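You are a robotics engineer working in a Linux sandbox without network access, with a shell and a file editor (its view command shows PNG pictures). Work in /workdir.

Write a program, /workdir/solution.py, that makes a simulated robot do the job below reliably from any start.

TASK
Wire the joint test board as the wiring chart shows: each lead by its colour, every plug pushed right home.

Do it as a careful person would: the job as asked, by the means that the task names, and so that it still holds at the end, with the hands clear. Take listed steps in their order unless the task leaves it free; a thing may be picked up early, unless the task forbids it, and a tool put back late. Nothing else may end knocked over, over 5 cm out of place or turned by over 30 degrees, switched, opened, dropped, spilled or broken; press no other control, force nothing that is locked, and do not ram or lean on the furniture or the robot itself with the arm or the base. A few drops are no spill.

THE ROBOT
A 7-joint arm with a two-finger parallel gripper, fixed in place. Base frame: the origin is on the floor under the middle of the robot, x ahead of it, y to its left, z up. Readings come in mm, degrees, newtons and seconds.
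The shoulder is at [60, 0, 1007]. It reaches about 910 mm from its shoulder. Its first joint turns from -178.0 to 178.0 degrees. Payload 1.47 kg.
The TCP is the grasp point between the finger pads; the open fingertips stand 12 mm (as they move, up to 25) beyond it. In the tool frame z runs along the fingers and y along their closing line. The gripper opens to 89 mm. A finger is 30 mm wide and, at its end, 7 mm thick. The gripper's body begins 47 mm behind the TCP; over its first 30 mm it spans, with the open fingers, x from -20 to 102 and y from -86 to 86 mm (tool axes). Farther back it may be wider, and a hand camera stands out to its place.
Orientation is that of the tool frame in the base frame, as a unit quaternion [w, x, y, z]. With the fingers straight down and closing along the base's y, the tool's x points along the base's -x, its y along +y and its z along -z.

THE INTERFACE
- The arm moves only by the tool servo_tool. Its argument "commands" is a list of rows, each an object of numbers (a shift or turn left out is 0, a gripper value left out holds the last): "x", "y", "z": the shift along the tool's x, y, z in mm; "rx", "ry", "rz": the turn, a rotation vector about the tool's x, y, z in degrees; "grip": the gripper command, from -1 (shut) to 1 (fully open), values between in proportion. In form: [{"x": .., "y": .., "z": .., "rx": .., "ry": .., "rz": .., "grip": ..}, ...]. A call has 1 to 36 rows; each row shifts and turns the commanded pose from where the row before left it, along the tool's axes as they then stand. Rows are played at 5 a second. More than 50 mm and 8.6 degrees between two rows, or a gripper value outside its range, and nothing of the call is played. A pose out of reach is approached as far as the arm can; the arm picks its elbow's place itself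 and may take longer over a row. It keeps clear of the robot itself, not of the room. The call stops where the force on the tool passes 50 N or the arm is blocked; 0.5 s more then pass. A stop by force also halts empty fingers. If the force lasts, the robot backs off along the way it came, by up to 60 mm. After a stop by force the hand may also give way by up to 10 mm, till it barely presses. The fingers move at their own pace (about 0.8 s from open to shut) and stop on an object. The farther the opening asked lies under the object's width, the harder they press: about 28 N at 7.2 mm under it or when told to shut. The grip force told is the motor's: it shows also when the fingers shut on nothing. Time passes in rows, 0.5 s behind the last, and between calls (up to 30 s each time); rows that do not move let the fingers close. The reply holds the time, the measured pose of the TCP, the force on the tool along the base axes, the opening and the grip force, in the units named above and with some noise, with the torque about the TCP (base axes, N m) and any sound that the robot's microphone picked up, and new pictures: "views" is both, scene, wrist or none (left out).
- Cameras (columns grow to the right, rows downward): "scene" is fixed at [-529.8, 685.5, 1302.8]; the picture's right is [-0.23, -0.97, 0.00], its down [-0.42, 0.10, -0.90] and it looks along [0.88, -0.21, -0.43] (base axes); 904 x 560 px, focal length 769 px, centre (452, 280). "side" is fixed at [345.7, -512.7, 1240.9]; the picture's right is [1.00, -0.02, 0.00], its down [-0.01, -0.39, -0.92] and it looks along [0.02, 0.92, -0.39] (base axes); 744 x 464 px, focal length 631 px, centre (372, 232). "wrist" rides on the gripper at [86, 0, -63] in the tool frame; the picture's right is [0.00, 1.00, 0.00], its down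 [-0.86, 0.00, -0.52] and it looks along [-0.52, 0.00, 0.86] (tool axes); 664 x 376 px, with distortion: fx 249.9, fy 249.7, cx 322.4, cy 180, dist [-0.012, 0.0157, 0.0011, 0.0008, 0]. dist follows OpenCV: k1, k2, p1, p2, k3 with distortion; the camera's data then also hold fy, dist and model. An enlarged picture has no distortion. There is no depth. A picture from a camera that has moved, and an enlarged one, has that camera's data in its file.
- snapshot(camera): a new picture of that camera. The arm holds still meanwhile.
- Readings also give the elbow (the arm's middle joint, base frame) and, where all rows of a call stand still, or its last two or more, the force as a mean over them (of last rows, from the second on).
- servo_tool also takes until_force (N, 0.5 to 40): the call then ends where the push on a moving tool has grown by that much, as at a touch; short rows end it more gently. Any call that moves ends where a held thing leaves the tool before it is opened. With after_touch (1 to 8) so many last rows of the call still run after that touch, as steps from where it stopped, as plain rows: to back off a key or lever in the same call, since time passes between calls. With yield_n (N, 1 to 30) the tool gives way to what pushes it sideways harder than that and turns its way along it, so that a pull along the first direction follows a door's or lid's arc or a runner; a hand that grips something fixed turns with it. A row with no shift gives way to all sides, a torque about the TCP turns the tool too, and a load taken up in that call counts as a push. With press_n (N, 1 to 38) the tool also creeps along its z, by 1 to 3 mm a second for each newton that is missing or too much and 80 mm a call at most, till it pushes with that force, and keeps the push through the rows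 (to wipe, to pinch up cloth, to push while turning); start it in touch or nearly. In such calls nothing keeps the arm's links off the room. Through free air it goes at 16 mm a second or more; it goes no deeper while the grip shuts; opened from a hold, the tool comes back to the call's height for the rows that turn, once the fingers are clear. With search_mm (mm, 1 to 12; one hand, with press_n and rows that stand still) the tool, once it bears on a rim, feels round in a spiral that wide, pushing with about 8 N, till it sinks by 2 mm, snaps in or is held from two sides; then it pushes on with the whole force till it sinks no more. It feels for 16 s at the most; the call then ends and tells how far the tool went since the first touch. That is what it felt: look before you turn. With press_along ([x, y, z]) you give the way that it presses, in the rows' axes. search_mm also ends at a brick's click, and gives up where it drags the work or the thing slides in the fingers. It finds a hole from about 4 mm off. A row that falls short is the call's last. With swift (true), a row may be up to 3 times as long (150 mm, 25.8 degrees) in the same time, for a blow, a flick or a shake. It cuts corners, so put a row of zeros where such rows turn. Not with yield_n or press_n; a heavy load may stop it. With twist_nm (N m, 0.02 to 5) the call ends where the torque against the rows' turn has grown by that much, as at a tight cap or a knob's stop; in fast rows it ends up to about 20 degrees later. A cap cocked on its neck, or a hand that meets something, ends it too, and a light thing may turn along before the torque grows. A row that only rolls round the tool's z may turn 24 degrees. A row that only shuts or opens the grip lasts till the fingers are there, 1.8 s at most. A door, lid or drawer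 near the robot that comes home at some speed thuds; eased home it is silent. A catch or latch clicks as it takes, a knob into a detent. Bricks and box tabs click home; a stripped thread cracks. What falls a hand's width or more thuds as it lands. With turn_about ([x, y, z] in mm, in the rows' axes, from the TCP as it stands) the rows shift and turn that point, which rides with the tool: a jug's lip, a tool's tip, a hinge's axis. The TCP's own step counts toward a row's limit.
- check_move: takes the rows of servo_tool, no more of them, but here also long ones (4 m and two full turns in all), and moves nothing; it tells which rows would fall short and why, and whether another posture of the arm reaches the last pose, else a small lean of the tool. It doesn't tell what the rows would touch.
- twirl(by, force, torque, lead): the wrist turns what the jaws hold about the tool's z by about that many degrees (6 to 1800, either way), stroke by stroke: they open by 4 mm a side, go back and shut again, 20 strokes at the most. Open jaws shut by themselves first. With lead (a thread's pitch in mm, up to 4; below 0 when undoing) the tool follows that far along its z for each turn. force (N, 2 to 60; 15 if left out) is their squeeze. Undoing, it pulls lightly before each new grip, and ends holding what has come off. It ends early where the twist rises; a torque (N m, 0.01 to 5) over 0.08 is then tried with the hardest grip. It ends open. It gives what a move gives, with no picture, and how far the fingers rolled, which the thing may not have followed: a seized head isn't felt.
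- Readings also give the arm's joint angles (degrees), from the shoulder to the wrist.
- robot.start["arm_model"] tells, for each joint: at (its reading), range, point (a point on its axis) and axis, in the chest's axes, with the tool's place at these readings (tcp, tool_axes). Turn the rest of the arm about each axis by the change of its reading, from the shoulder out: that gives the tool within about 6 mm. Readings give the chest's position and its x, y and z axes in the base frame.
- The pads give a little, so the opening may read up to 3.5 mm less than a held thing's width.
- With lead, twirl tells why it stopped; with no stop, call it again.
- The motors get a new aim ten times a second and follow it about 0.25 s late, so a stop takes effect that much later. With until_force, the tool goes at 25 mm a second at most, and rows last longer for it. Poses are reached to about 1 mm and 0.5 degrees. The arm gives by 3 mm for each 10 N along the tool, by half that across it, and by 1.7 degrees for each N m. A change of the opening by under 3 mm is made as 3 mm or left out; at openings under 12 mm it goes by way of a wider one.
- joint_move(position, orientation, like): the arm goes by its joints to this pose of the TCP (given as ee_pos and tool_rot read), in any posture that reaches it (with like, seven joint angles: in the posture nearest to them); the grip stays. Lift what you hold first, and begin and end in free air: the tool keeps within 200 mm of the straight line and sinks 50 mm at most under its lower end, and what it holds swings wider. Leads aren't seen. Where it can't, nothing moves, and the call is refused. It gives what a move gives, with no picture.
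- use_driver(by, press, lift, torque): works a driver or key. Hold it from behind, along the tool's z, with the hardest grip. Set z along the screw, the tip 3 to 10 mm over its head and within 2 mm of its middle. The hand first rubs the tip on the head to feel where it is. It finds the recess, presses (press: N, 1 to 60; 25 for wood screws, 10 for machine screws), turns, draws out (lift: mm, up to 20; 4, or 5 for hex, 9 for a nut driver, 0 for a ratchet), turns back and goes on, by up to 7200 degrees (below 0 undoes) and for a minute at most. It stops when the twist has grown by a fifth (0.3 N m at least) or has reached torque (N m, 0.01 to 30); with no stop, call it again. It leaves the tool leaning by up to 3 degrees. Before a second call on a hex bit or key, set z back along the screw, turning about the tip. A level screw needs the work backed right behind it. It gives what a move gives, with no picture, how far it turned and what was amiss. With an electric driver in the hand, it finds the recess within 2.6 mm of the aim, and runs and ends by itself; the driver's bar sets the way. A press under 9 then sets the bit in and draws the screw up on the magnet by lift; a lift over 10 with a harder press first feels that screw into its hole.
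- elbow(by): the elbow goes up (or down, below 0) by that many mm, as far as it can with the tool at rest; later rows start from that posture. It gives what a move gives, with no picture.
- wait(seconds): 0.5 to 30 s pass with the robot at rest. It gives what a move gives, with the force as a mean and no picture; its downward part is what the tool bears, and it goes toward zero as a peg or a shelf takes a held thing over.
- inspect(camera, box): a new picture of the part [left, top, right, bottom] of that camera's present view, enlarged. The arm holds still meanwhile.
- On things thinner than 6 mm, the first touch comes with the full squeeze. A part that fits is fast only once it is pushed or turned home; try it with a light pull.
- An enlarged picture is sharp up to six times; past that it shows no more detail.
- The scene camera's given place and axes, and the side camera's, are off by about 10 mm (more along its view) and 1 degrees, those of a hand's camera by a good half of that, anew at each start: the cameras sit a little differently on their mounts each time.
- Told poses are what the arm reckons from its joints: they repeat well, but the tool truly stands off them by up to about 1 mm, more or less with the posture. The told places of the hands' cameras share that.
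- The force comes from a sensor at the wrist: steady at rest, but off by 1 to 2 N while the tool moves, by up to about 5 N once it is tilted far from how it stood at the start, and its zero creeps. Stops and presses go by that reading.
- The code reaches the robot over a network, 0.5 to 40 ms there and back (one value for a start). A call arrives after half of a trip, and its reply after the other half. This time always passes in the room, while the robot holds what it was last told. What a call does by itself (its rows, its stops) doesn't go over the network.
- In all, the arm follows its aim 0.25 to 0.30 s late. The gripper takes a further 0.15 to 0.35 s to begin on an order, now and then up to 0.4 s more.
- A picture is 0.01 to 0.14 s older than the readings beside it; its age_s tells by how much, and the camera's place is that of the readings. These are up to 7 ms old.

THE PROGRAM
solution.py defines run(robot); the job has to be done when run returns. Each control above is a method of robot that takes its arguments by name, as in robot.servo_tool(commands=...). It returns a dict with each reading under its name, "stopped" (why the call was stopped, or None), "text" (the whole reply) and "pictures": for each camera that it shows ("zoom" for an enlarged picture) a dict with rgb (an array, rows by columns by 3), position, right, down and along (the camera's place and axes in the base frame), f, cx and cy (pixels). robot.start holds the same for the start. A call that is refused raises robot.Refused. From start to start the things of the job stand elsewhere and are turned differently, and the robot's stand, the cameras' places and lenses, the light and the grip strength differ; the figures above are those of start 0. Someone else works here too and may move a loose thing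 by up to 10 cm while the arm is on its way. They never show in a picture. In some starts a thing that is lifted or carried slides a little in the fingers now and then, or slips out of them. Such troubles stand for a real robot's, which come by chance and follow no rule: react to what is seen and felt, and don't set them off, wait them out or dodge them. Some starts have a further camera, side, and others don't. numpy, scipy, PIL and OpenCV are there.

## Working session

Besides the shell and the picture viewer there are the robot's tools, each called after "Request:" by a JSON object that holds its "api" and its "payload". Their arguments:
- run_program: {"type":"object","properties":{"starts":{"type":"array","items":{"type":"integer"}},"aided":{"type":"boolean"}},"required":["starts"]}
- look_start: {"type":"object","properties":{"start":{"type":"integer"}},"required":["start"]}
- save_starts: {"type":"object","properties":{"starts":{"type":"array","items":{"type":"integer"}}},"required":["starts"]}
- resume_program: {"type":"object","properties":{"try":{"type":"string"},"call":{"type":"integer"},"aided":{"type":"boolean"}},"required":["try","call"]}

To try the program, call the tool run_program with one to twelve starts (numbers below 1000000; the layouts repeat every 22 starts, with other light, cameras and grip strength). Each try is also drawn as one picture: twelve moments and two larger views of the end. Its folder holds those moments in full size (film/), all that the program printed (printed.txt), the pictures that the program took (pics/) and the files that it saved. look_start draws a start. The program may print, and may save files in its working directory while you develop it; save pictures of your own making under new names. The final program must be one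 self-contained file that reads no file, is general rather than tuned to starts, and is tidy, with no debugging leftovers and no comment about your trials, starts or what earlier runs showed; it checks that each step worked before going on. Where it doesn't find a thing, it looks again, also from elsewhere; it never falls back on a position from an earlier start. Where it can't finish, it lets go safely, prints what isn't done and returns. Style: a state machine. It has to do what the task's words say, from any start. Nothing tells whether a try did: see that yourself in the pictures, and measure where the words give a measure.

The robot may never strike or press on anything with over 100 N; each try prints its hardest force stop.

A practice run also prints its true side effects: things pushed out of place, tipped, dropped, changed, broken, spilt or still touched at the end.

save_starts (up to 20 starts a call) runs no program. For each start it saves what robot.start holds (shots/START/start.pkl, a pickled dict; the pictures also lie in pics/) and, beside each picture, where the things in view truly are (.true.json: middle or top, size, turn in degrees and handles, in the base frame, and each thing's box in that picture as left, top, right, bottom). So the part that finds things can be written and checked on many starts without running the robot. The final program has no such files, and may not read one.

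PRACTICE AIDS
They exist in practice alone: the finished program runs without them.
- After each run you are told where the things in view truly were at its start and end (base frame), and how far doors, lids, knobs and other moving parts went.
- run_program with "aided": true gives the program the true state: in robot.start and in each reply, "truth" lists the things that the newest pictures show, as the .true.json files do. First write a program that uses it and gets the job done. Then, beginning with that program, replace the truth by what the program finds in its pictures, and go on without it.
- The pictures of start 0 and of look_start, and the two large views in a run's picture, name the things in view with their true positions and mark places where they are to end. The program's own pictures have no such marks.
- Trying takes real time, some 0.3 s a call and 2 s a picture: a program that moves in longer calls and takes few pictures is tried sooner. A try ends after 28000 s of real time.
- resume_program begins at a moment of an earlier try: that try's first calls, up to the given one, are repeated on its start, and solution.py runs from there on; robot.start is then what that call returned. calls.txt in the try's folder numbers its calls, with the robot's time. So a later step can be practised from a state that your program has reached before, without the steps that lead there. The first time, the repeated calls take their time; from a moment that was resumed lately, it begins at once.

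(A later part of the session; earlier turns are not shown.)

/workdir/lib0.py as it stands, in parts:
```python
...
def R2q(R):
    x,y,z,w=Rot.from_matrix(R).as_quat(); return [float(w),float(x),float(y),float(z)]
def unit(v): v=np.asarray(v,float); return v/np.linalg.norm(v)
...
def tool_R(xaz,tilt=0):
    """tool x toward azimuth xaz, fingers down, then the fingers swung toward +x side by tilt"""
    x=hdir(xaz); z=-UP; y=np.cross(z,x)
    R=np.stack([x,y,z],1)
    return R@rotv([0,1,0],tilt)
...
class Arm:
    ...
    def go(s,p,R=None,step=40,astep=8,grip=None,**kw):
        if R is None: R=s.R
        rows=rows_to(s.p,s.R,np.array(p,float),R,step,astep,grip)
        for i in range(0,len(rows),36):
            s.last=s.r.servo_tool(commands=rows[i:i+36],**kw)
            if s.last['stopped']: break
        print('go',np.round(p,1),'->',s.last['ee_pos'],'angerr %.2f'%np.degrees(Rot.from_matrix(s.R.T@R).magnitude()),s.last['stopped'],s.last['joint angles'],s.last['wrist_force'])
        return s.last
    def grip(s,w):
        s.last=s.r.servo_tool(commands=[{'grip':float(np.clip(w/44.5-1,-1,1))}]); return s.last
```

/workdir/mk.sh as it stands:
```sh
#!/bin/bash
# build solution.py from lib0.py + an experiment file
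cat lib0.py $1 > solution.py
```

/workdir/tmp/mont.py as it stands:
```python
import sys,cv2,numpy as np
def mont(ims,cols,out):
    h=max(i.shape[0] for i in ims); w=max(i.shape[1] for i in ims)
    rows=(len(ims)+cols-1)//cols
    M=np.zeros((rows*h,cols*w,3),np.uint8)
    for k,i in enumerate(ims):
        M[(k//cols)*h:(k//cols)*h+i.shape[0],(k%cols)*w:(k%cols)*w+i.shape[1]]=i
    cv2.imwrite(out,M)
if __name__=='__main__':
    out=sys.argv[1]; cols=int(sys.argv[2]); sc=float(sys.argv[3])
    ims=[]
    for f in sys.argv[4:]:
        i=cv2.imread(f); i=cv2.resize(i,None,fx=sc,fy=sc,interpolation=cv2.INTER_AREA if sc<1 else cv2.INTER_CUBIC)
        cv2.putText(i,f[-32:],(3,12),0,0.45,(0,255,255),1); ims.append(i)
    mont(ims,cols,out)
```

Request:
{"api": "run_program", "payload": {"starts": [0], "aided": true}}

```text
start 0: the program ran to its end; ended at 10 s after 15 calls; force stops 0; side effects: none; picture: runs/003_start0/film.png
truly, at the start (base frame, mm): red lead middle [560.0, 231.0, 761.0]; red plug middle [474.0, 182.0, 765.0], turned -46.0 degrees; red plug middle [508.0, 147.0, 765.0], turned -46.0 degrees; grey lead middle [430.0, 367.0, 761.0]; grey plug middle [343.0, 316.0, 765.0], turned -46.0 degrees; grey plug middle [376.0, 282.0, 765.0], turned -46.0 degrees; yellow lead middle [495.0, 299.0, 761.0]; yellow plug middle [408.0, 248.0, 765.0], turned -46.0 degrees; yellow plug middle [441.0, 214.0, 765.0], turned -46.0 degrees; blue lead middle [625.0, 164.0, 761.0]; blue plug middle [538.0, 113.0, 765.0], turned -46.0 degrees; blue plug middle [571.0, 78.0, 765.0], turned -46.0 degrees; kitting board middle [505.0, 244.0, 754.0], turned -46.0 degrees
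truly, at the end (base frame, mm): red lead middle [560.0, 231.0, 761.0]; red plug middle [474.0, 182.0, 765.0], turned -46.0 degrees; red plug middle [508.0, 147.0, 765.0], turned -46.0 degrees; grey lead middle [430.0, 367.0, 761.0]; grey plug middle [343.0, 316.0, 765.0], turned -46.0 degrees; grey plug middle [376.0, 282.0, 765.0], turned -46.0 degrees; yellow lead middle [495.0, 299.0, 761.0]; yellow plug middle [408.0, 248.0, 765.0], turned -46.0 degrees; yellow plug middle [441.0, 214.0, 765.0], turned -46.0 degrees; blue lead middle [625.0, 164.0, 761.0]; blue plug middle [538.0, 113.0, 765.0], turned -46.0 degrees; blue plug middle [571.0, 78.0, 765.0], turned -46.0 degrees; joint test board middle [232.0, 514.0, 777.0], turned -19.0 degrees; wiring chart middle [312.0, 826.0, 883.0], turned -43.0 degrees; test lamp switch middle [585.0, 641.0, 779.0], turned to 7.0 degrees (shut -7.0, open 7.0); violet test lamp middle [581.0, 672.0, 792.0], turned -173.0 degrees
truly, parts that move: test lamp switch turns from -7 (shut) to 7 (open) degrees: 7 at the start, 7 to 7 on the way, 7 at the end
.0], [393.0, 298.0, 765.0]], 'top_z': 765.0}, {'name': 'grey plug', 'centre': [343.0, 316.0, 765.0], 'size': [16.0, 14.0, 50.0], 'yaw': -46.0, 'tilt': 90, 'foot_top_z': [758.0, 772.0]}, {'name': 'grey plug', 'centre': [376.0, 282.0, 765.0], 'size': [16.0, 14.0, 50.0], 'yaw': -46.0, 'tilt': 90, 'foot_top_z': [758.0, 772.0]}, {'name': 'yellow lead', 'centre': [495.0, 299.0, 761.0], 'corners': [[546.0, 326.0, 760.0], [520.0, 351.0, 760.0], [424.0, 264.0, 765.0], [458.0, 230.0, 765.0]], 'top_z': 765.0}, {'name': 'yellow plug', 'centre': [408.0, 248.0, 765.0], 'size': [14.0, 14.0, 51.0], 'yaw': -46.0, 'tilt': 90, 'foot_top_z': [758.0, 772.0]}, {'name': 'yellow plug', 'centre':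 [441.0, 214.0, 765.0], 'size': [14.0, 14.0, 51.0], 'yaw': -46.0, 'tilt': 90, 'foot_top_z': [758.0, 772.0]}, {'name': 'blue lead', 'centre': [625.0, 164.0, 761.0], 'corners': [[679.0, 191.0, 760.0], [655.0, 219.0, 760.0], [555.0, 129.0, 765.0], [588.0, 94.0, 765.0]], 'top_z': 765.0}, {'name': 'blue plug', 'centre': [538.0, 113.0, 765.0], 'size': [14.0, 14.0, 51.0], 'yaw': -46.0, 'tilt': 90, 'foot_top_z': [758.0, 772.0]}, {'name': 'blue plug', 'centre': [571.0, 78.0, 765.0], 'size': [14.0, 14.0, 51.0], 'yaw': -46.0, 'tilt': 90, 'foot_top_z': [758.0, 772.0]}, {'name': 'joint test board', 'centre': [232.0, 514.0, 777.0], 'size': [280.0, 200.0, 55.0], 'yaw': -19.0, 'tilt': 0, 'foot_top_z': [750.0, 805.0]}, {'name': 'wiring chart', 'centre': [312.0, 826.0, 883.0], 'size': [420.0, 193.0, 265.0], 'yaw': -43.0, 'tilt': 0, 'foot_top_z': [750.0, 1015.0]}, {'name': 'test lamp switch', 'centre': [585.0, 641.0, 779.0], 'handles': [[584.0, 654.0, 779.0]], 'moves': 'turns', 'axis': [-0.99, -0.12, 0.0], 'pivot': [585.0, 640.0, 778.0], 'now': 7.0, 'shut_open': [-7.0, 7.0]}, {'name': 'violet test lamp', 'centre': [581.0, 672.0, 792.0], 'size': [72.0, 122.0, 83.0], 'yaw': -173.0, 'tilt': 0, 'foot_top_z': [750.0, 833.0]}]
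1.88 times; it has an f, cx and cy of its own {'position': array([ 186.3,  489.3, 1039.9]), 'right': array([-0.7068,  0.7074,  0.0079]), 'down': array([0.6974, 0.6948, 0.1753]), 'along': array([ 0.1185,  0.1295, -0.9845]), 'f': 468.9, 'cx': 318.2, 'cy': 226.2, 'age_s': 0.026, 'rgb': (377, 664, 3)}
3.76 times; it has an f, cx and cy of its own {'position': array([ 186.4,  489.3, 1039.9]), 'right': array([-0.7068,  0.7075,  0.0079]), 'down': array([0.6974, 0.6948, 0.1753]), 'along': array([ 0.1185,  0.1295, -0.9845]), 'f': 939.3, 'cx': 322.2, 'cy': 188.4, 'age_s': 0.046, 'rgb': (377, 664, 3)}
```

```bash
cd /workdir; ls runs runs/003_start0 runs/003_start0/*/; cat runs/003_start0/calls.txt; cut -c1-400 runs/003_start0/printed.txt
```

```text
runs:
003_start0

runs/003_start0:
calls.txt
film
film.png
pics
printed.txt
solution.py

runs/003_start0/film/:
00_0s.png
01_0s.png
02_0s.png
03_6s.png
04_6s.png
05_6s.png
06_6s.png
07_6s.png
08_6s.png
09_10s.png
10_10s.png
11_10s.png

runs/003_start0/pics/:
000_scene.json
000_scene.png
000_side.json
000_side.png
000_wrist.json
000_wrist.png
002_wrist.json
002_wrist.png
003_zoom.json
003_zoom.png
005_wrist.json
005_wrist.png
006_zoom.json
006_zoom.png
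007_zoom.json
007_zoom.png
008_zoom.json
008_zoom.png
012_wrist.json
012_wrist.png
013_zoom.json
013_zoom.png
014_zoom.json
014_zoom.png
015_zoom.json
015_zoom.png
016_zoom.json
016_zoom.png
1 3.0 s servo_tool
2 3.0 s snapshot
3 3.0 s inspect
4 4.5 s servo_tool
5 4.5 s snapshot
6 4.5 s inspect
7 4.5 s inspect
8 4.6 s inspect
9 6.5 s servo_tool
10 9.4 s servo_tool
11 9.4 s snapshot
12 9.4 s inspect
13 9.4 s inspect
14 9.5 s inspect
15 9.5 s inspect
time_s: 0.0
ee_pos: [455.6, -82.1, 1038.9]
tool_rot: [0.0, -0.001, 1.0, 0.0]
wrist_force: [0.0, 0.0, 0.0]
wrist_torque: [0.0, 0.0, 0.0]
width: 88.8
grip_force: 0.1
joint angles: [-40.3, -16.3, 25.0, 120.2, 7.1, 74.7, 162.0]
elbow: [46.8, 40.1, 1301.9]
chest position: [0.1, 0.1, 1007.1]
chest axes: [[1.0, 0.0004, 0.0], [-0.0004, 1.0, 0.0], [0.0, 0.0, 1.0]]
[{'name': 'red lead', 'centre': [560.0, 231.0, 761.0], 'corners': [[611.0, 254.0, 760.0], [590.0, 283.0, 760.0], [490.0, 197.0, 765.0], [523.0, 162.0, 765.0]], 'top_z': 765.0}, {'name': 'red plug', 'centre': [474.0, 182.0, 765.0], 'size': [14.0, 14.0, 46.0], 'yaw': -46.0, 'tilt': 90, 'foot_top_z': [758.0, 772.0]}, {'name': 'red plug', 'centre': [508.0, 147.0, 765.0], 'size': [14.0, 14.0, 46.0], 'y
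go [437.9 212.9 932.9] -> [438.0, 212.2, 933.1] angerr 0.12 None [-16.1, 11.3, 50.5, 111.7, -11.6, 77.4, 174.3] [-0.5, -0.7, -0.1]
taken
[{'name': 'red lead', 'centre': [560.0, 231.0, 761.0], 'corners': [[611.0, 254.0, 760.0], [590.0, 283.0, 760.0], [490.0, 197.0, 765.0], [523.0, 162.0, 765.0]], 'top_z': 765.0}, {'name': 'red plug', 'centre': [474.0, 182.0, 765.0], 'size': [14.0, 14.0, 46.0], 'yaw': -46.0, 'tilt': 90, 'foot_top_z': [758.0, 772.0]}, {'name': 'red plug', 'centre': [508.0, 147.0, 765.0], 'size': [14.0, 14.0, 46.0], 'y
1.88 times; it has an f, cx and cy of its own {'position': array([ 391.1,  166.3, 1018.6]), 'right': array([-0.7061,  0.7081, -0.0018]), 'down': array([0.6836, 0.6821, 0.2597]), 'along': array([ 0.1851,  0.1822, -0.9657]), 'f': 468.9, 'cx': 318.2, 'cy': 226.2, 'age_s': 0.017, 'rgb': (377, 664, 3)}
go [394.5 301.5 843.5] -> [394.3, 302.5, 843.2] angerr 0.18 None [51.6, 21.6, -9.9, 108.5, 2.3, 71.1, 175.5] [-0.5, -0.5, 0.0]
taken
[{'name': 'red lead', 'centre': [560.0, 231.0, 761.0], 'corners': [[611.0, 254.0, 760.0], [590.0, 283.0, 760.0], [490.0, 197.0, 765.0], [523.0, 162.0, 765.0]], 'top_z': 765.0}, {'name': 'red plug', 'centre': [474.0, 182.0, 765.0], 'size': [14.0, 14.0, 46.0], 'yaw': -46.0, 'tilt': 90, 'foot_top_z': [758.0, 772.0]}, {'name': 'red plug', 'centre': [508.0, 147.0, 765.0], 'size': [14.0, 14.0, 46.0], 'y
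3.13 times; it has an f, cx and cy of its own {'position': array([352.7, 261.7, 933.8]), 'right': array([-0.708 ,  0.7062, -0.0055]), 'down': array([0.6947, 0.6978, 0.1752]), 'along': array([ 0.1276,  0.1201, -0.9845]), 'f': 782.6, 'cx': 308.4, 'cy': 188.5, 'age_s': 0.042, 'rgb': (377, 664, 3)}
go [394.3 302.5 943.2] -> [394.9, 302.2, 943.3] angerr 0.22 None [51.5, 14.9, -10.0, 100.6, 1.0, 85.6, 176.1] [-0.2, -0.5, -0.1]
go [225.7 530.7 947.8] -> [227.3, 530.1, 949.2] angerr 0.58 None [106.8, 67.7, -91.0, 64.2, 68.8, 121.3, 175.1] [0.0, -0.4, 0.2]
taken
[{'name': 'red lead', 'centre': [560.0, 231.0, 761.0], 'corners': [[611.0, 254.0, 760.0], [590.0, 283.0, 760.0], [490.0, 197.0, 765.0], [523.0, 162.0, 765.0]], 'top_z': 765.0}, {'name': 'red plug', 'centre': [474.0, 182.0, 765.0], 'size': [14.0, 14.0, 46.0], 'yaw': -46.0, 'tilt': 90, 'foot_top_z': [758.0, 772.0]}, {'name': 'red plug', 'centre': [508.0, 147.0, 765.0], 'size': [14.0, 14.0, 46.0], 'y
1.88 times; it has an f, cx and cy of its own {'position': array([ 186.3,  489.3, 1039.9]), 'right': array([-0.7068,  0.7074,  0.0079]), 'down': array([0.6974, 0.6948, 0.1753]), 'along': array([ 0.1185,  0.1295, -0.9845]), 'f': 468.9, 'cx': 318.2, 'cy': 226.2, 'age_s': 0.026, 'rgb': (377, 664, 3)}
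3.76 times; it has an f, cx and cy of its own {'position': array([ 186.4,  489.3, 1039.9]), 'right': array([-0.7068,  0.7075,  0.0079]), 'down': array([0.6974, 0.6948, 0.1753]), 'along': array([ 0.1185,  0.1295, -0.9845]), 'f': 939.3, 'cx': 322.2, 'cy': 188.4, 'age_s': 0.046, 'rgb': (377, 664, 3)}
```

View /workdir/runs/003_start0/film.png

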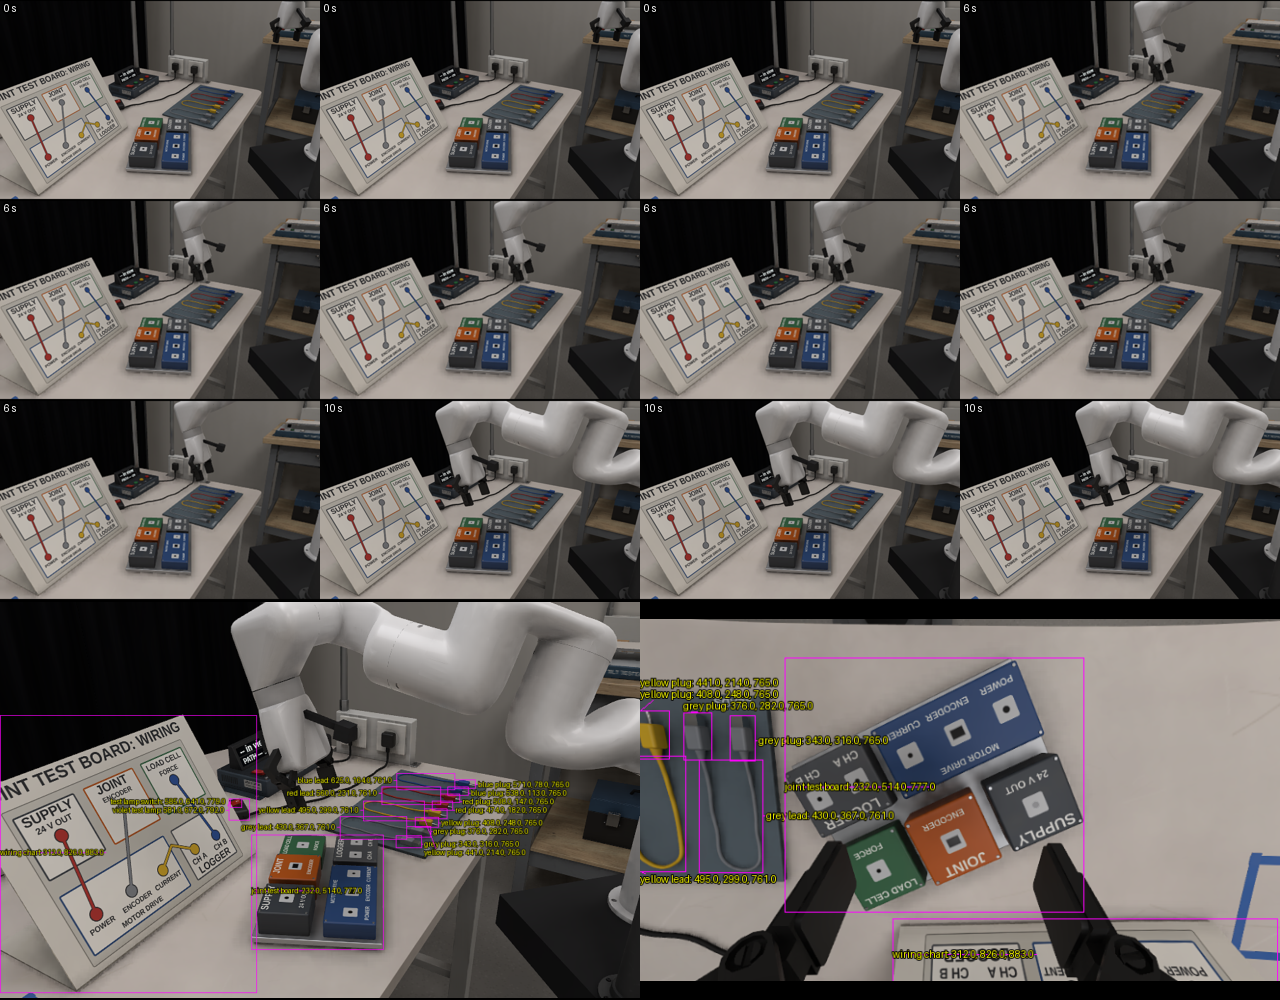

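```bash
cd /workdir; P=runs/003_start0/pics; python3 tmp/mont.py tmp/m1.png 2 1.4 $P/003_zoom.png $P/005_wrist.png $P/006_zoom.png $P/013_zoom.png $P/014_zoom.png $P/012_wrist.png; python3 tmp/mont.py tmp/m2.png 2 1 $P/007_zoom.png $P/008_zoom.png $P/015_zoom.png $P/016_zoom.png
```

```text
(no output)
```

View /workdir/tmp/m1.png

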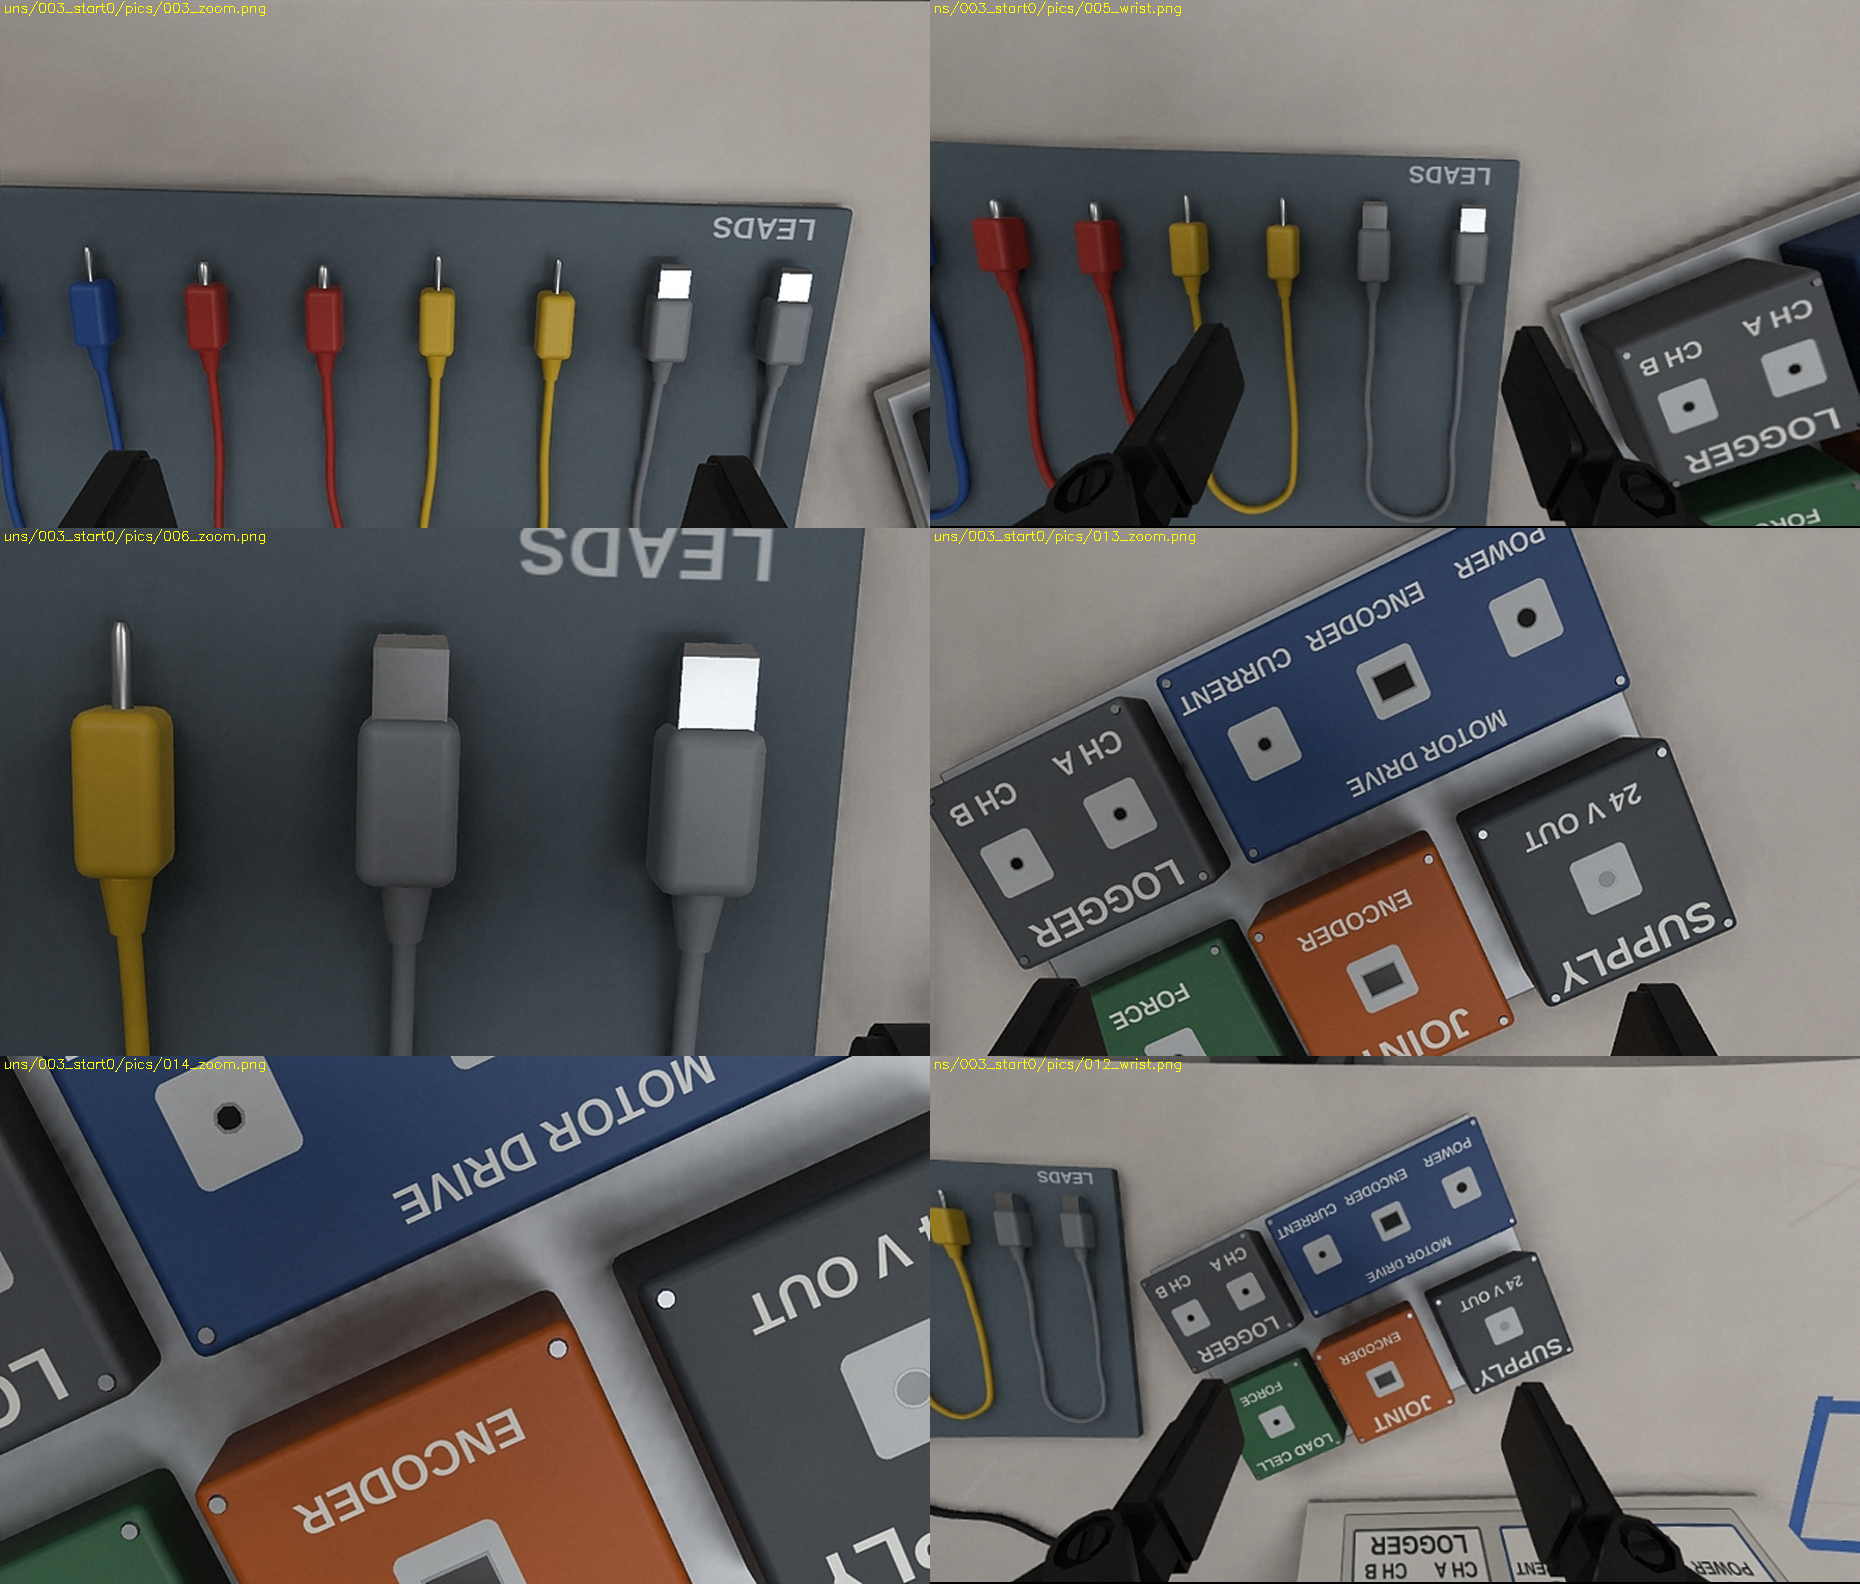

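View /workdir/tmp/m2.png

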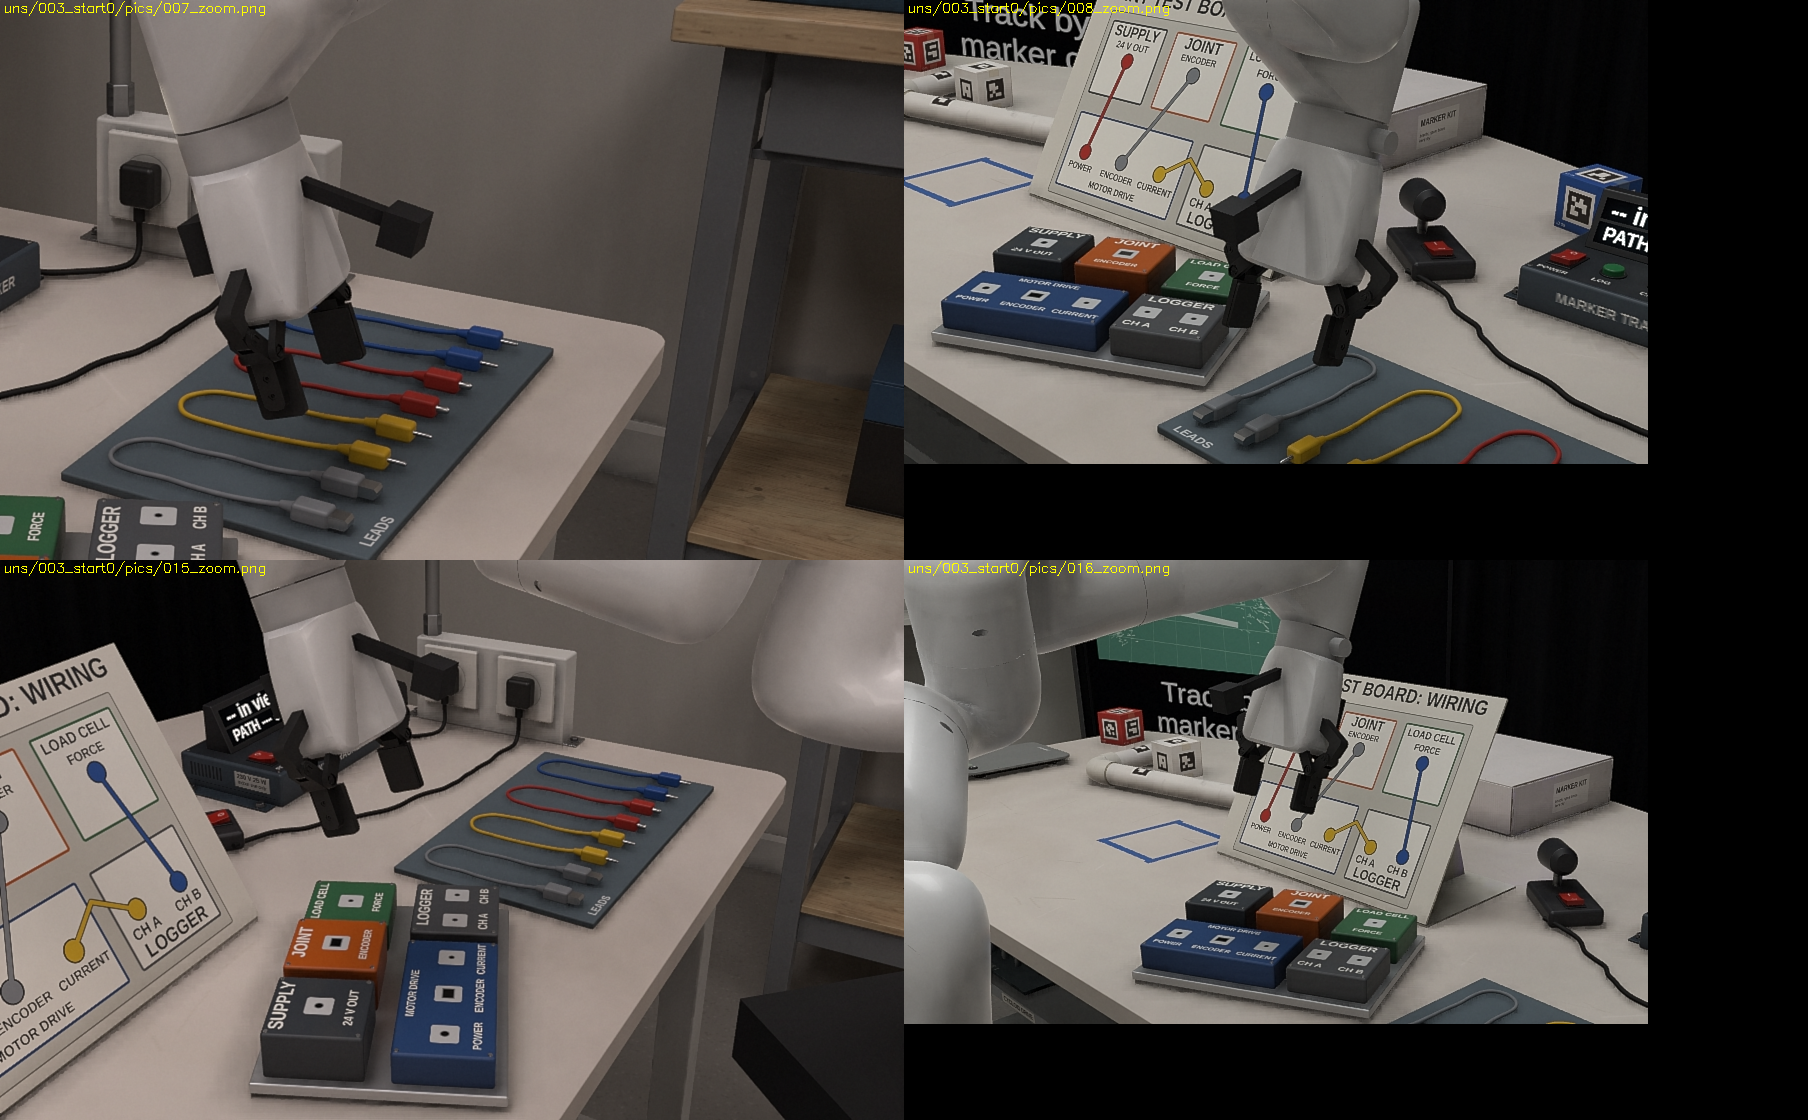

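```bash
cd /workdir; cat >> lib0.py <<'E'
def proj(c,P):
    d=np.asarray(P,float)-c['position']; z=d@c['along']
    return np.stack([c['cx']+c['f']*(d@c['right'])/z,c['cy']+c.get('fy',c['f'])*(d@c['down'])/z],-1)
def zoom_at(robot,cam,c,P,half):
    u,v=proj(c,P); H,W=c['rgb'].shape[:2]; hw=half; hh=half*H/W
    u=np.clip(u,hw,W-hw); v=np.clip(v,hh,H-hh)
    return robot.inspect(camera=cam,box=[int(u-hw),int(v-hh),int(u+hw),int(v+hh)])
LOG=[]
def keep(tag,r):
    LOG.append((tag,{k:v for k,v in r.items()}))
    pickle.dump(LOG,open('log.pkl','wb'))
E
cat > e2.py <<'E'
def run(robot):
    a=Arm(robot)
    side=robot.start['pictures']['side']; scene=robot.start['pictures']['scene']
    p=np.array([380,60,960.])
    a.go(p,tool_R(100,0)); a.go(p,tool_R(0,0)); a.grip(14)
    keep('g0',zoom_at(robot,'side',side,p+[20,0,60],200))
    keep('w14',robot.snapshot(camera='wrist'))
    keep('w14z',robot.inspect(camera='wrist',box=[222,220,422,376]))
    a.go(p,tool_R(90,0))
    keep('g90',zoom_at(robot,'side',side,p+[0,0,60],200))
    a.grip(35)
    keep('g90b',zoom_at(robot,'side',side,p+[0,0,60],200))
    a.grip(89)
    B=np.array([232,514,800.])
    def look(target,dist,az,el=90,zooms=()):
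        R=tool_R(az,31-(90-el))
        al=R@np.array([-0.52,0,0.86]); cam=np.array(target)-al*dist
        p=cam-R@np.array([86,0,-63.])
        a.go(p,R)
        r=robot.snapshot(camera='wrist'); keep('b',r)
        keep('bz',zoom_at(robot,'wrist',r['pictures']['wrist'],target,170))
    a.go([300,350,980],tool_R(70,30))
    look(B,230,70,90)
    look(B,230,70,120)
    look(B,230,20,105)
    look(B,230,120,105)
    look(B,240,70,70)
E
./mk.sh e2.py
```

```text
(no output)
```

Request:
{"api": "run_program", "payload": {"starts": [0]}}

```text
start 0: the program ran to its end; ended at 15 s after 27 calls; force stops 0; side effects: none; picture: runs/004_start0/film.png
truly, at the start (base frame, mm): red lead middle [560.0, 231.0, 761.0]; red plug middle [474.0, 182.0, 765.0], turned -46.0 degrees; red plug middle [508.0, 147.0, 765.0], turned -46.0 degrees; grey lead middle [430.0, 367.0, 761.0]; grey plug middle [343.0, 316.0, 765.0], turned -46.0 degrees; grey plug middle [376.0, 282.0, 765.0], turned -46.0 degrees; yellow lead middle [495.0, 299.0, 761.0]; yellow plug middle [408.0, 248.0, 765.0], turned -46.0 degrees; yellow plug middle [441.0, 214.0, 765.0], turned -46.0 degrees; blue lead middle [625.0, 164.0, 761.0]; blue plug middle [538.0, 113.0, 765.0], turned -46.0 degrees; blue plug middle [571.0, 78.0, 765.0], turned -46.0 degrees; kitting board middle [505.0, 244.0, 754.0], turned -46.0 degrees
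truly, at the end (base frame, mm): red lead middle [560.0, 231.0, 761.0]; red plug middle [474.0, 182.0, 765.0], turned -46.0 degrees; red plug middle [508.0, 147.0, 765.0], turned -46.0 degrees; grey lead middle [430.0, 367.0, 761.0]; grey plug middle [343.0, 316.0, 765.0], turned -46.0 degrees; grey plug middle [376.0, 282.0, 765.0], turned -46.0 degrees; yellow lead middle [495.0, 299.0, 761.0]; yellow plug middle [408.0, 248.0, 765.0], turned -46.0 degrees; yellow plug middle [441.0, 214.0, 765.0], turned -46.0 degrees; blue lead middle [625.0, 164.0, 761.0]; blue plug middle [538.0, 113.0, 765.0], turned -46.0 degrees; blue plug middle [571.0, 78.0, 765.0], turned -46.0 degrees; kitting board middle [505.0, 244.0, 754.0], turned -46.0 degrees; violet test lamp plug middle [778.0, 198.0, 825.0], turned -135.0 degrees
go [380.  60. 960.] -> [394.6, 31.0, 976.7] angerr 16.50 None [-123.0, -115.7, 33.5, 129.9, 73.5, 148.7, 175.3] [-0.3, 0.0, -0.2]
go [380.  60. 960.] -> [394.2, 29.9, 976.7] angerr 115.89 None [-123.1, -115.7, 33.6, 129.9, 73.4, 148.7, 175.6] [-0.2, -0.2, 0.0]
go [380.  60. 960.] -> [394.2, 29.9, 976.8] angerr 25.89 None [-123.1, -115.7, 33.6, 129.9, 73.4, 148.7, 175.6] [-0.2, -0.2, -0.1]
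go [300 350 980] -> [392.8, 32.4, 977.6] angerr 53.70 None [-123.9, -115.7, 32.9, 129.6, 73.1, 150.0, 175.5] [-0.3, -0.2, 0.0]
go [218.1 475.8 932.9] -> [390.1, 34.7, 978.6] angerr 54.17 None [-123.5, -115.7, 32.7, 129.7, 72.5, 150.1, 175.5] [-0.1, -0.3, 0.0]
go [197.2 418.5 894.7] -> [388.0, 38.1, 978.5] angerr 73.00 None [-124.0, -115.7, 32.2, 129.7, 72.4, 151.5, 175.5] [-0.3, -0.3, 0.0]
go [162.8 488.8 917.8] -> [386.3, 39.5, 979.5] angerr 102.34 None [-123.8, -115.6, 32.1, 129.8, 71.9, 151.6, 175.4] [-0.1, -0.1, -0.2]
go [268.8 450.2 917.8] -> [382.7, 48.6, 979.4] angerr 43.07 None [-123.7, -115.6, 31.6, 129.5, 71.4, 153.4, 175.4] [-0.2, -0.3, -0.2]
go [235.7 524.1 948.2] -> [382.0, 49.6, 979.2] angerr 45.55 None [-123.5, -115.6, 31.5, 129.5, 71.3, 153.5, 175.5] [-0.4, -0.1, -0.2]
```

```bash
cd /workdir; cat >> lib0.py <<'E'
def rodr(k,a):
    K=np.array([[0,-k[2],k[1]],[k[2],0,-k[0]],[-k[1],k[0],0]]); return np.eye(3)+math.sin(a)*K+(1-math.cos(a))*K@K
class Kin:
    def __init__(s,start):
        m=start['arm_model']; C=np.array(start['chest axes']).T; o=np.array(start['chest position'])
        s.at=np.array(m['at']); s.lo,s.hi=np.array(m['range']).T
        s.pt=np.array(m['point'])@C.T+o; s.ax=np.array([unit(C@a) for a in m['axis']])
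        s.tcp=C@np.array(m['tcp'])+o; s.R0=C@np.array(m['tool_axes']).T
    def fk(s,q):
        R=np.eye(3); t=np.zeros(3); pts=[];axs=[]
        for i in range(7):
            pts.append(R@s.pt[i]+t); axs.append(R@s.ax[i])
            Ri=rodr(s.ax[i],math.radians(q[i]-s.at[i])); t=t+R@(s.pt[i]-Ri@s.pt[i]); R=R@Ri
        return R@s.tcp+t,R@s.R0,np.array(pts),np.array(axs)
    def ik(s,p,R,q0,it=60,rest=None):
        q=np.array(q0,float)
        for _ in range(it):
            pp,RR,pts,axs=s.fk(q)
            e=np.r_[(p-pp)/300,Rot.from_matrix(R@RR.T).as_rotvec()]
            J=np.r_[np.cross(axs,pp-pts).T/300,axs.T]
            Ji=J.T@np.linalg.inv(J@J.T+1e-3*np.eye(6))
            dq=np.degrees(Ji@e)
            if rest is not None and _<it-10: dq+=(np.eye(7)-Ji@J)@(rest-q)*0.2
            dq*=min(1,15/max(1e-9,np.abs(dq).max()))
            q=np.clip(q+dq,s.lo+3,s.hi-3)
            if np.abs(dq).max()<0.01: break
        pp,RR,_,_=s.fk(q)
        return q,np.linalg.norm(p-pp),np.degrees(Rot.from_matrix(R@RR.T).magnitude())
    def seed(s,p,R):
        az=math.degrees(math.atan2(p[1],p[0]-60))
        best=None
        for j7 in (-120,0,120):
          for j5 in (-60,0,60):
            rest=np.array([az,10,0,90,0,60,0.])
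            q,ep,ea=s.ik(p,R,[az,10,0,90,j5,60,j7],rest=rest)
            c=ep+ea*5+np.abs((q-rest)*[1,.3,1,.1,.5,.1,.3]).sum()*0.01
            if best is None or c<best[0]: best=(c,q,ep,ea)
        return best[1:]
def jm(a,robot,kin,p,R):
    q,ep,ea=kin.seed(np.array(p,float),R)
    a.last=robot.joint_move(position=[float(v) for v in p],orientation=R2q(R),like=[float(v) for v in q])
    print('jm',np.round(p,1),q.round(),round(ep,1),round(ea,1),'->',a.last['ee_pos'],a.last['joint angles'],a.last['stopped'],a.last['time_s'])
E
python3 - <<'E'
import sys; sys.path.insert(0,'/workdir')
from lib0 import *
s=pickle.load(open('/workdir/shots/0/start.pkl','rb'))
k=Kin(s)
for q,p in [([-16.1, 11.3, 50.5, 111.7, -11.6, 77.4, 174.3],[438.0, 212.2, 933.1]),([106.8, 67.7, -91.0, 64.2, 68.8, 121.3, 175.1],[227.3, 530.1, 949.2]),([-123.0, -115.7, 33.5, 129.9, 73.5, 148.7, 175.3],[394.6, 31.0, 976.7])]:
    print(k.fk(q)[0]-p)
print(k.fk(np.zeros(7)))
import time;t=time.time()
for p,R in [([571,78,785],tool_R(44,-17)),([343,316,785],tool_R(44,-17)),([248,549,830],tool_R(71,73)),([154,473,820],tool_R(71,73)),([200,700,830],tool_R(45,73)),([70,430,820],tool_R(45,73))]:
    q,ep,ea=k.seed(np.array(p,float),R); print(q.round(),ep,ea,k.fk(q)[2][[3,5,6]].round())
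print(time.time()-t)
E
cat > e2.py <<'E'
def run(robot):
    a=Arm(robot); kin=Kin(robot.start)
    side=robot.start['pictures']['side']; scene=robot.start['pictures']['scene']
    p=np.array([380,60,960.])
    jm(a,robot,kin,p,tool_R(0,0)); a.grip(14)
    keep('g0',zoom_at(robot,'side',side,p+[20,0,60],200))
    keep('w14',robot.snapshot(camera='wrist'))
    keep('w14z',robot.inspect(camera='wrist',box=[222,220,422,376]))
    a.go(p,tool_R(90,0))
    keep('g90',zoom_at(robot,'side',side,p+[0,0,60],200))
    a.grip(35)
    keep('g90b',zoom_at(robot,'side',side,p+[0,0,60],200))
    a.grip(89)
    B=np.array([232,514,800.])
    def look(target,dist,az,el=90,zooms=()):
        R=tool_R(az,31-(90-el))
        al=R@np.array([-0.52,0,0.86]); cam=np.array(target)-al*dist
        p=cam-R@np.array([86,0,-63.])
        a.go(p,R)
        r=robot.snapshot(camera='wrist'); keep('b',r)
        keep('bz',zoom_at(robot,'wrist',r['pictures']['wrist'],target,170))
    a.go([300,350,980],tool_R(70,30))
    look(B,230,70,90)
    look(B,230,70,120)
    look(B,230,20,105)
    look(B,230,120,105)
    look(B,240,70,70)
E
./mk.sh e2.py
```

```text
[-0.24647947  0.17789459 -0.12655887]
[-0.01348954  0.30844453 -0.23460698]
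[0.16455648 0.20792489 0.26927513]
(array([-4.09157815e+01,  1.46060060e-01,  1.88949543e+03]), array([[-1.00000021e+00,  5.00021061e-04,  7.04455611e-05],
       [-4.99980183e-04, -1.00000014e+00,  1.32657052e-05],
       [ 7.03921388e-05,  1.29904977e-05,  1.00000008e+00]]), array([[ 6.01000000e+01,  1.24000000e-01,  1.00710000e+03],
       [ 6.01000000e+01,  1.24000000e-01,  1.00710000e+03],
       [ 6.01209539e+01,  9.83681553e-02,  1.30011442e+03],
       [ 1.12597352e+02,  1.88229140e-01,  1.30010865e+03],
       [ 3.50852740e+01,  1.05666012e-01,  1.64266352e+03],
       [ 3.50852740e+01,  1.05666012e-01,  1.64266352e+03],
       [-4.08663978e+01,  1.29158779e-01,  1.73969544e+03]]), array([[ 0.00000000e+00,  0.00000000e+00,  1.00000000e+00],
       [-3.88194165e-04,  9.99999925e-01,  0.00000000e+00],
       [-5.27574739e-05, -3.26999842e-05,  9.99999998e-01],
       [-4.80595820e-04,  9.99999884e-01,  1.15028957e-05],
       [ 5.39672396e-05,  2.49068380e-05,  9.99999998e-01],
       [-4.51727612e-04,  9.99999898e-01,  5.43605376e-06],
       [ 7.04455551e-05,  1.32657041e-05,  9.99999997e-01]]))
[ 10.  33.   3. 101. -12.  61. -25.] 0.018338980257106795 0.00524976579176018 [[ 261.   37. 1224.]
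 [ 553.  105. 1041.]
 [ 602.  108.  928.]]
[ 48.  20.  -0. 122.   1.  55.   3.] 0.03705202780207095 0.006613042262513833 [[ 161.  112. 1264.]
 [ 345.  313. 1043.]
 [ 375.  346.  928.]]
[ 71.  46.  -0. 134.   0. -73.   0.] 0.1677805757119185 0.04077394844019099 [[ 140.  234. 1173.]
 [ 164.  305.  830.]
 [ 201.  414.  874.]]
[ 90.  47.  -3. 150.  15. -88.   7.] 0.21372328035541097 0.04569437953098561 [[  65.  249. 1170.]
 [  78.  226.  820.]
 [ 107.  338.  864.]]
[104.  67. -10.  78.  74. -49. -32.] 0.23243556580956556 0.07650897288286979 [[  -0.  284. 1073.]
 [  -8.  547.  840.]
 [  99.  598.  874.]]
[136.  48. -10. 139.  81. -67.   7.] 0.134173126039151 0.03088933534489078 [[-114.  182. 1166.]
 [-105.  241.  820.]
 [ -31.  329.  864.]]
0.470231294631958
```

Request:
{"api": "run_program", "payload": {"starts": [0]}}

```text
start 0: the program ran to its end; ended at 26 s after 26 calls; force stops 0; side effects: none; picture: runs/005_start0/film.png
truly, at the start (base frame, mm): red lead middle [560.0, 231.0, 761.0]; red plug middle [474.0, 182.0, 765.0], turned -46.0 degrees; red plug middle [508.0, 147.0, 765.0], turned -46.0 degrees; grey lead middle [430.0, 367.0, 761.0]; grey plug middle [343.0, 316.0, 765.0], turned -46.0 degrees; grey plug middle [376.0, 282.0, 765.0], turned -46.0 degrees; yellow lead middle [495.0, 299.0, 761.0]; yellow plug middle [408.0, 248.0, 765.0], turned -46.0 degrees; yellow plug middle [441.0, 214.0, 765.0], turned -46.0 degrees; blue lead middle [625.0, 164.0, 761.0]; blue plug middle [538.0, 113.0, 765.0], turned -46.0 degrees; blue plug middle [571.0, 78.0, 765.0], turned -46.0 degrees; kitting board middle [505.0, 244.0, 754.0], turned -46.0 degrees
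truly, at the end (base frame, mm): red lead middle [560.0, 231.0, 761.0]; red plug middle [474.0, 182.0, 765.0], turned -46.0 degrees; red plug middle [508.0, 147.0, 765.0], turned -46.0 degrees; grey lead middle [430.0, 367.0, 761.0]; grey plug middle [343.0, 316.0, 765.0], turned -46.0 degrees; grey plug middle [376.0, 282.0, 765.0], turned -46.0 degrees; yellow lead middle [495.0, 299.0, 761.0]; yellow plug middle [408.0, 248.0, 765.0], turned -46.0 degrees; yellow plug middle [441.0, 214.0, 765.0], turned -46.0 degrees; blue lead middle [625.0, 164.0, 761.0]; blue plug middle [538.0, 113.0, 765.0], turned -46.0 degrees; blue plug middle [571.0, 78.0, 765.0], turned -46.0 degrees; joint test board middle [232.0, 514.0, 777.0], turned -19.0 degrees; wiring chart middle [312.0, 826.0, 883.0], turned -43.0 degrees; test lamp switch middle [585.0, 641.0, 779.0], turned to 7.0 degrees (shut -7.0, open 7.0); violet test lamp middle [581.0, 672.0, 792.0], turned -173.0 degrees
truly, parts that move: test lamp switch turns from -7 (shut) to 7 (open) degrees: 7 at the start, 7 to 7 on the way, 7 at the end
jm [380.  60. 960.] [  9. -28.   2. 145.   1.  64.  10.] 0.1 0.0 -> [380.2, 60.3, 959.9] [7.3, -28.0, 3.0, 144.5, 1.6, 63.6, 9.3] None 3.8
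go [380.  60. 960.] -> [380.6, 60.0, 959.9] angerr 0.26 None [26.0, -28.8, -13.7, 144.4, -7.5, 63.9, -72.7] [-0.2, -0.1, -0.1]
go [300 350 980] -> [298.4, 349.8, 981.2] angerr 0.22 None [44.3, -27.4, 9.5, 151.2, 26.0, 29.0, -36.1] [-0.9, 0.4, -0.3]
go [218.1 475.8 932.9] -> [218.5, 475.6, 933.9] angerr 0.31 None [39.1, -7.7, 33.8, 143.5, 11.0, 12.0, -6.1] [-0.4, 0.3, -0.2]
go [197.2 418.5 894.7] -> [197.2, 418.5, 894.8] angerr 0.37 None [96.0, 9.7, -22.7, 168.9, 1.3, -58.5, 4.0] [-1.0, 1.0, -0.5]
go [162.8 488.8 917.8] -> [163.0, 489.0, 917.8] angerr 0.43 None [109.8, 29.5, -8.7, 102.9, 126.7, -54.8, -62.5] [-0.1, 0.3, -0.5]
go [268.8 450.2 917.8] -> [268.9, 449.9, 917.4] angerr 0.28 None [146.6, -71.7, -89.5, 134.1, -51.0, 36.5, -35.8] [-0.8, 0.1, -0.5]
go [235.7 524.1 948.2] -> [237.3, 523.8, 948.3] angerr 0.71 None [137.7, 29.3, -76.2, 109.8, 35.6, 56.1, -22.0] [-0.1, -0.2, -0.2]
```

```bash
cd /workdir; P=runs/005_start0/pics; ls $P | grep png | tr '\n' ' '; python3 - <<'E'
import pickle,cv2,sys
sys.path.insert(0,'tmp'); from mont import mont
L=pickle.load(open('runs/005_start0/log.pkl','rb'))
ims=[cv2.resize(list(r['pictures'].values())[0]['rgb'][...,::-1],None,fx=1.25,fy=1.25,interpolation=cv2.INTER_CUBIC) for t,r in L[:5]]
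mont(ims,2,'tmp/m1.png')
ims=[list(r['pictures'].values())[0]['rgb'][...,::-1] for t,r in L[5:]]
mont(ims,2,'tmp/m2.png')
E
```

```text
000_scene.png 000_side.png 000_wrist.png 004_zoom.png 005_wrist.png 006_zoom.png 008_zoom.png 010_zoom.png 015_wrist.png 016_zoom.png 019_wrist.png 020_zoom.png 022_wrist.png 023_zoom.png 026_wrist.png 027_zoom.png 029_wrist.png 030_zoom.png 
```

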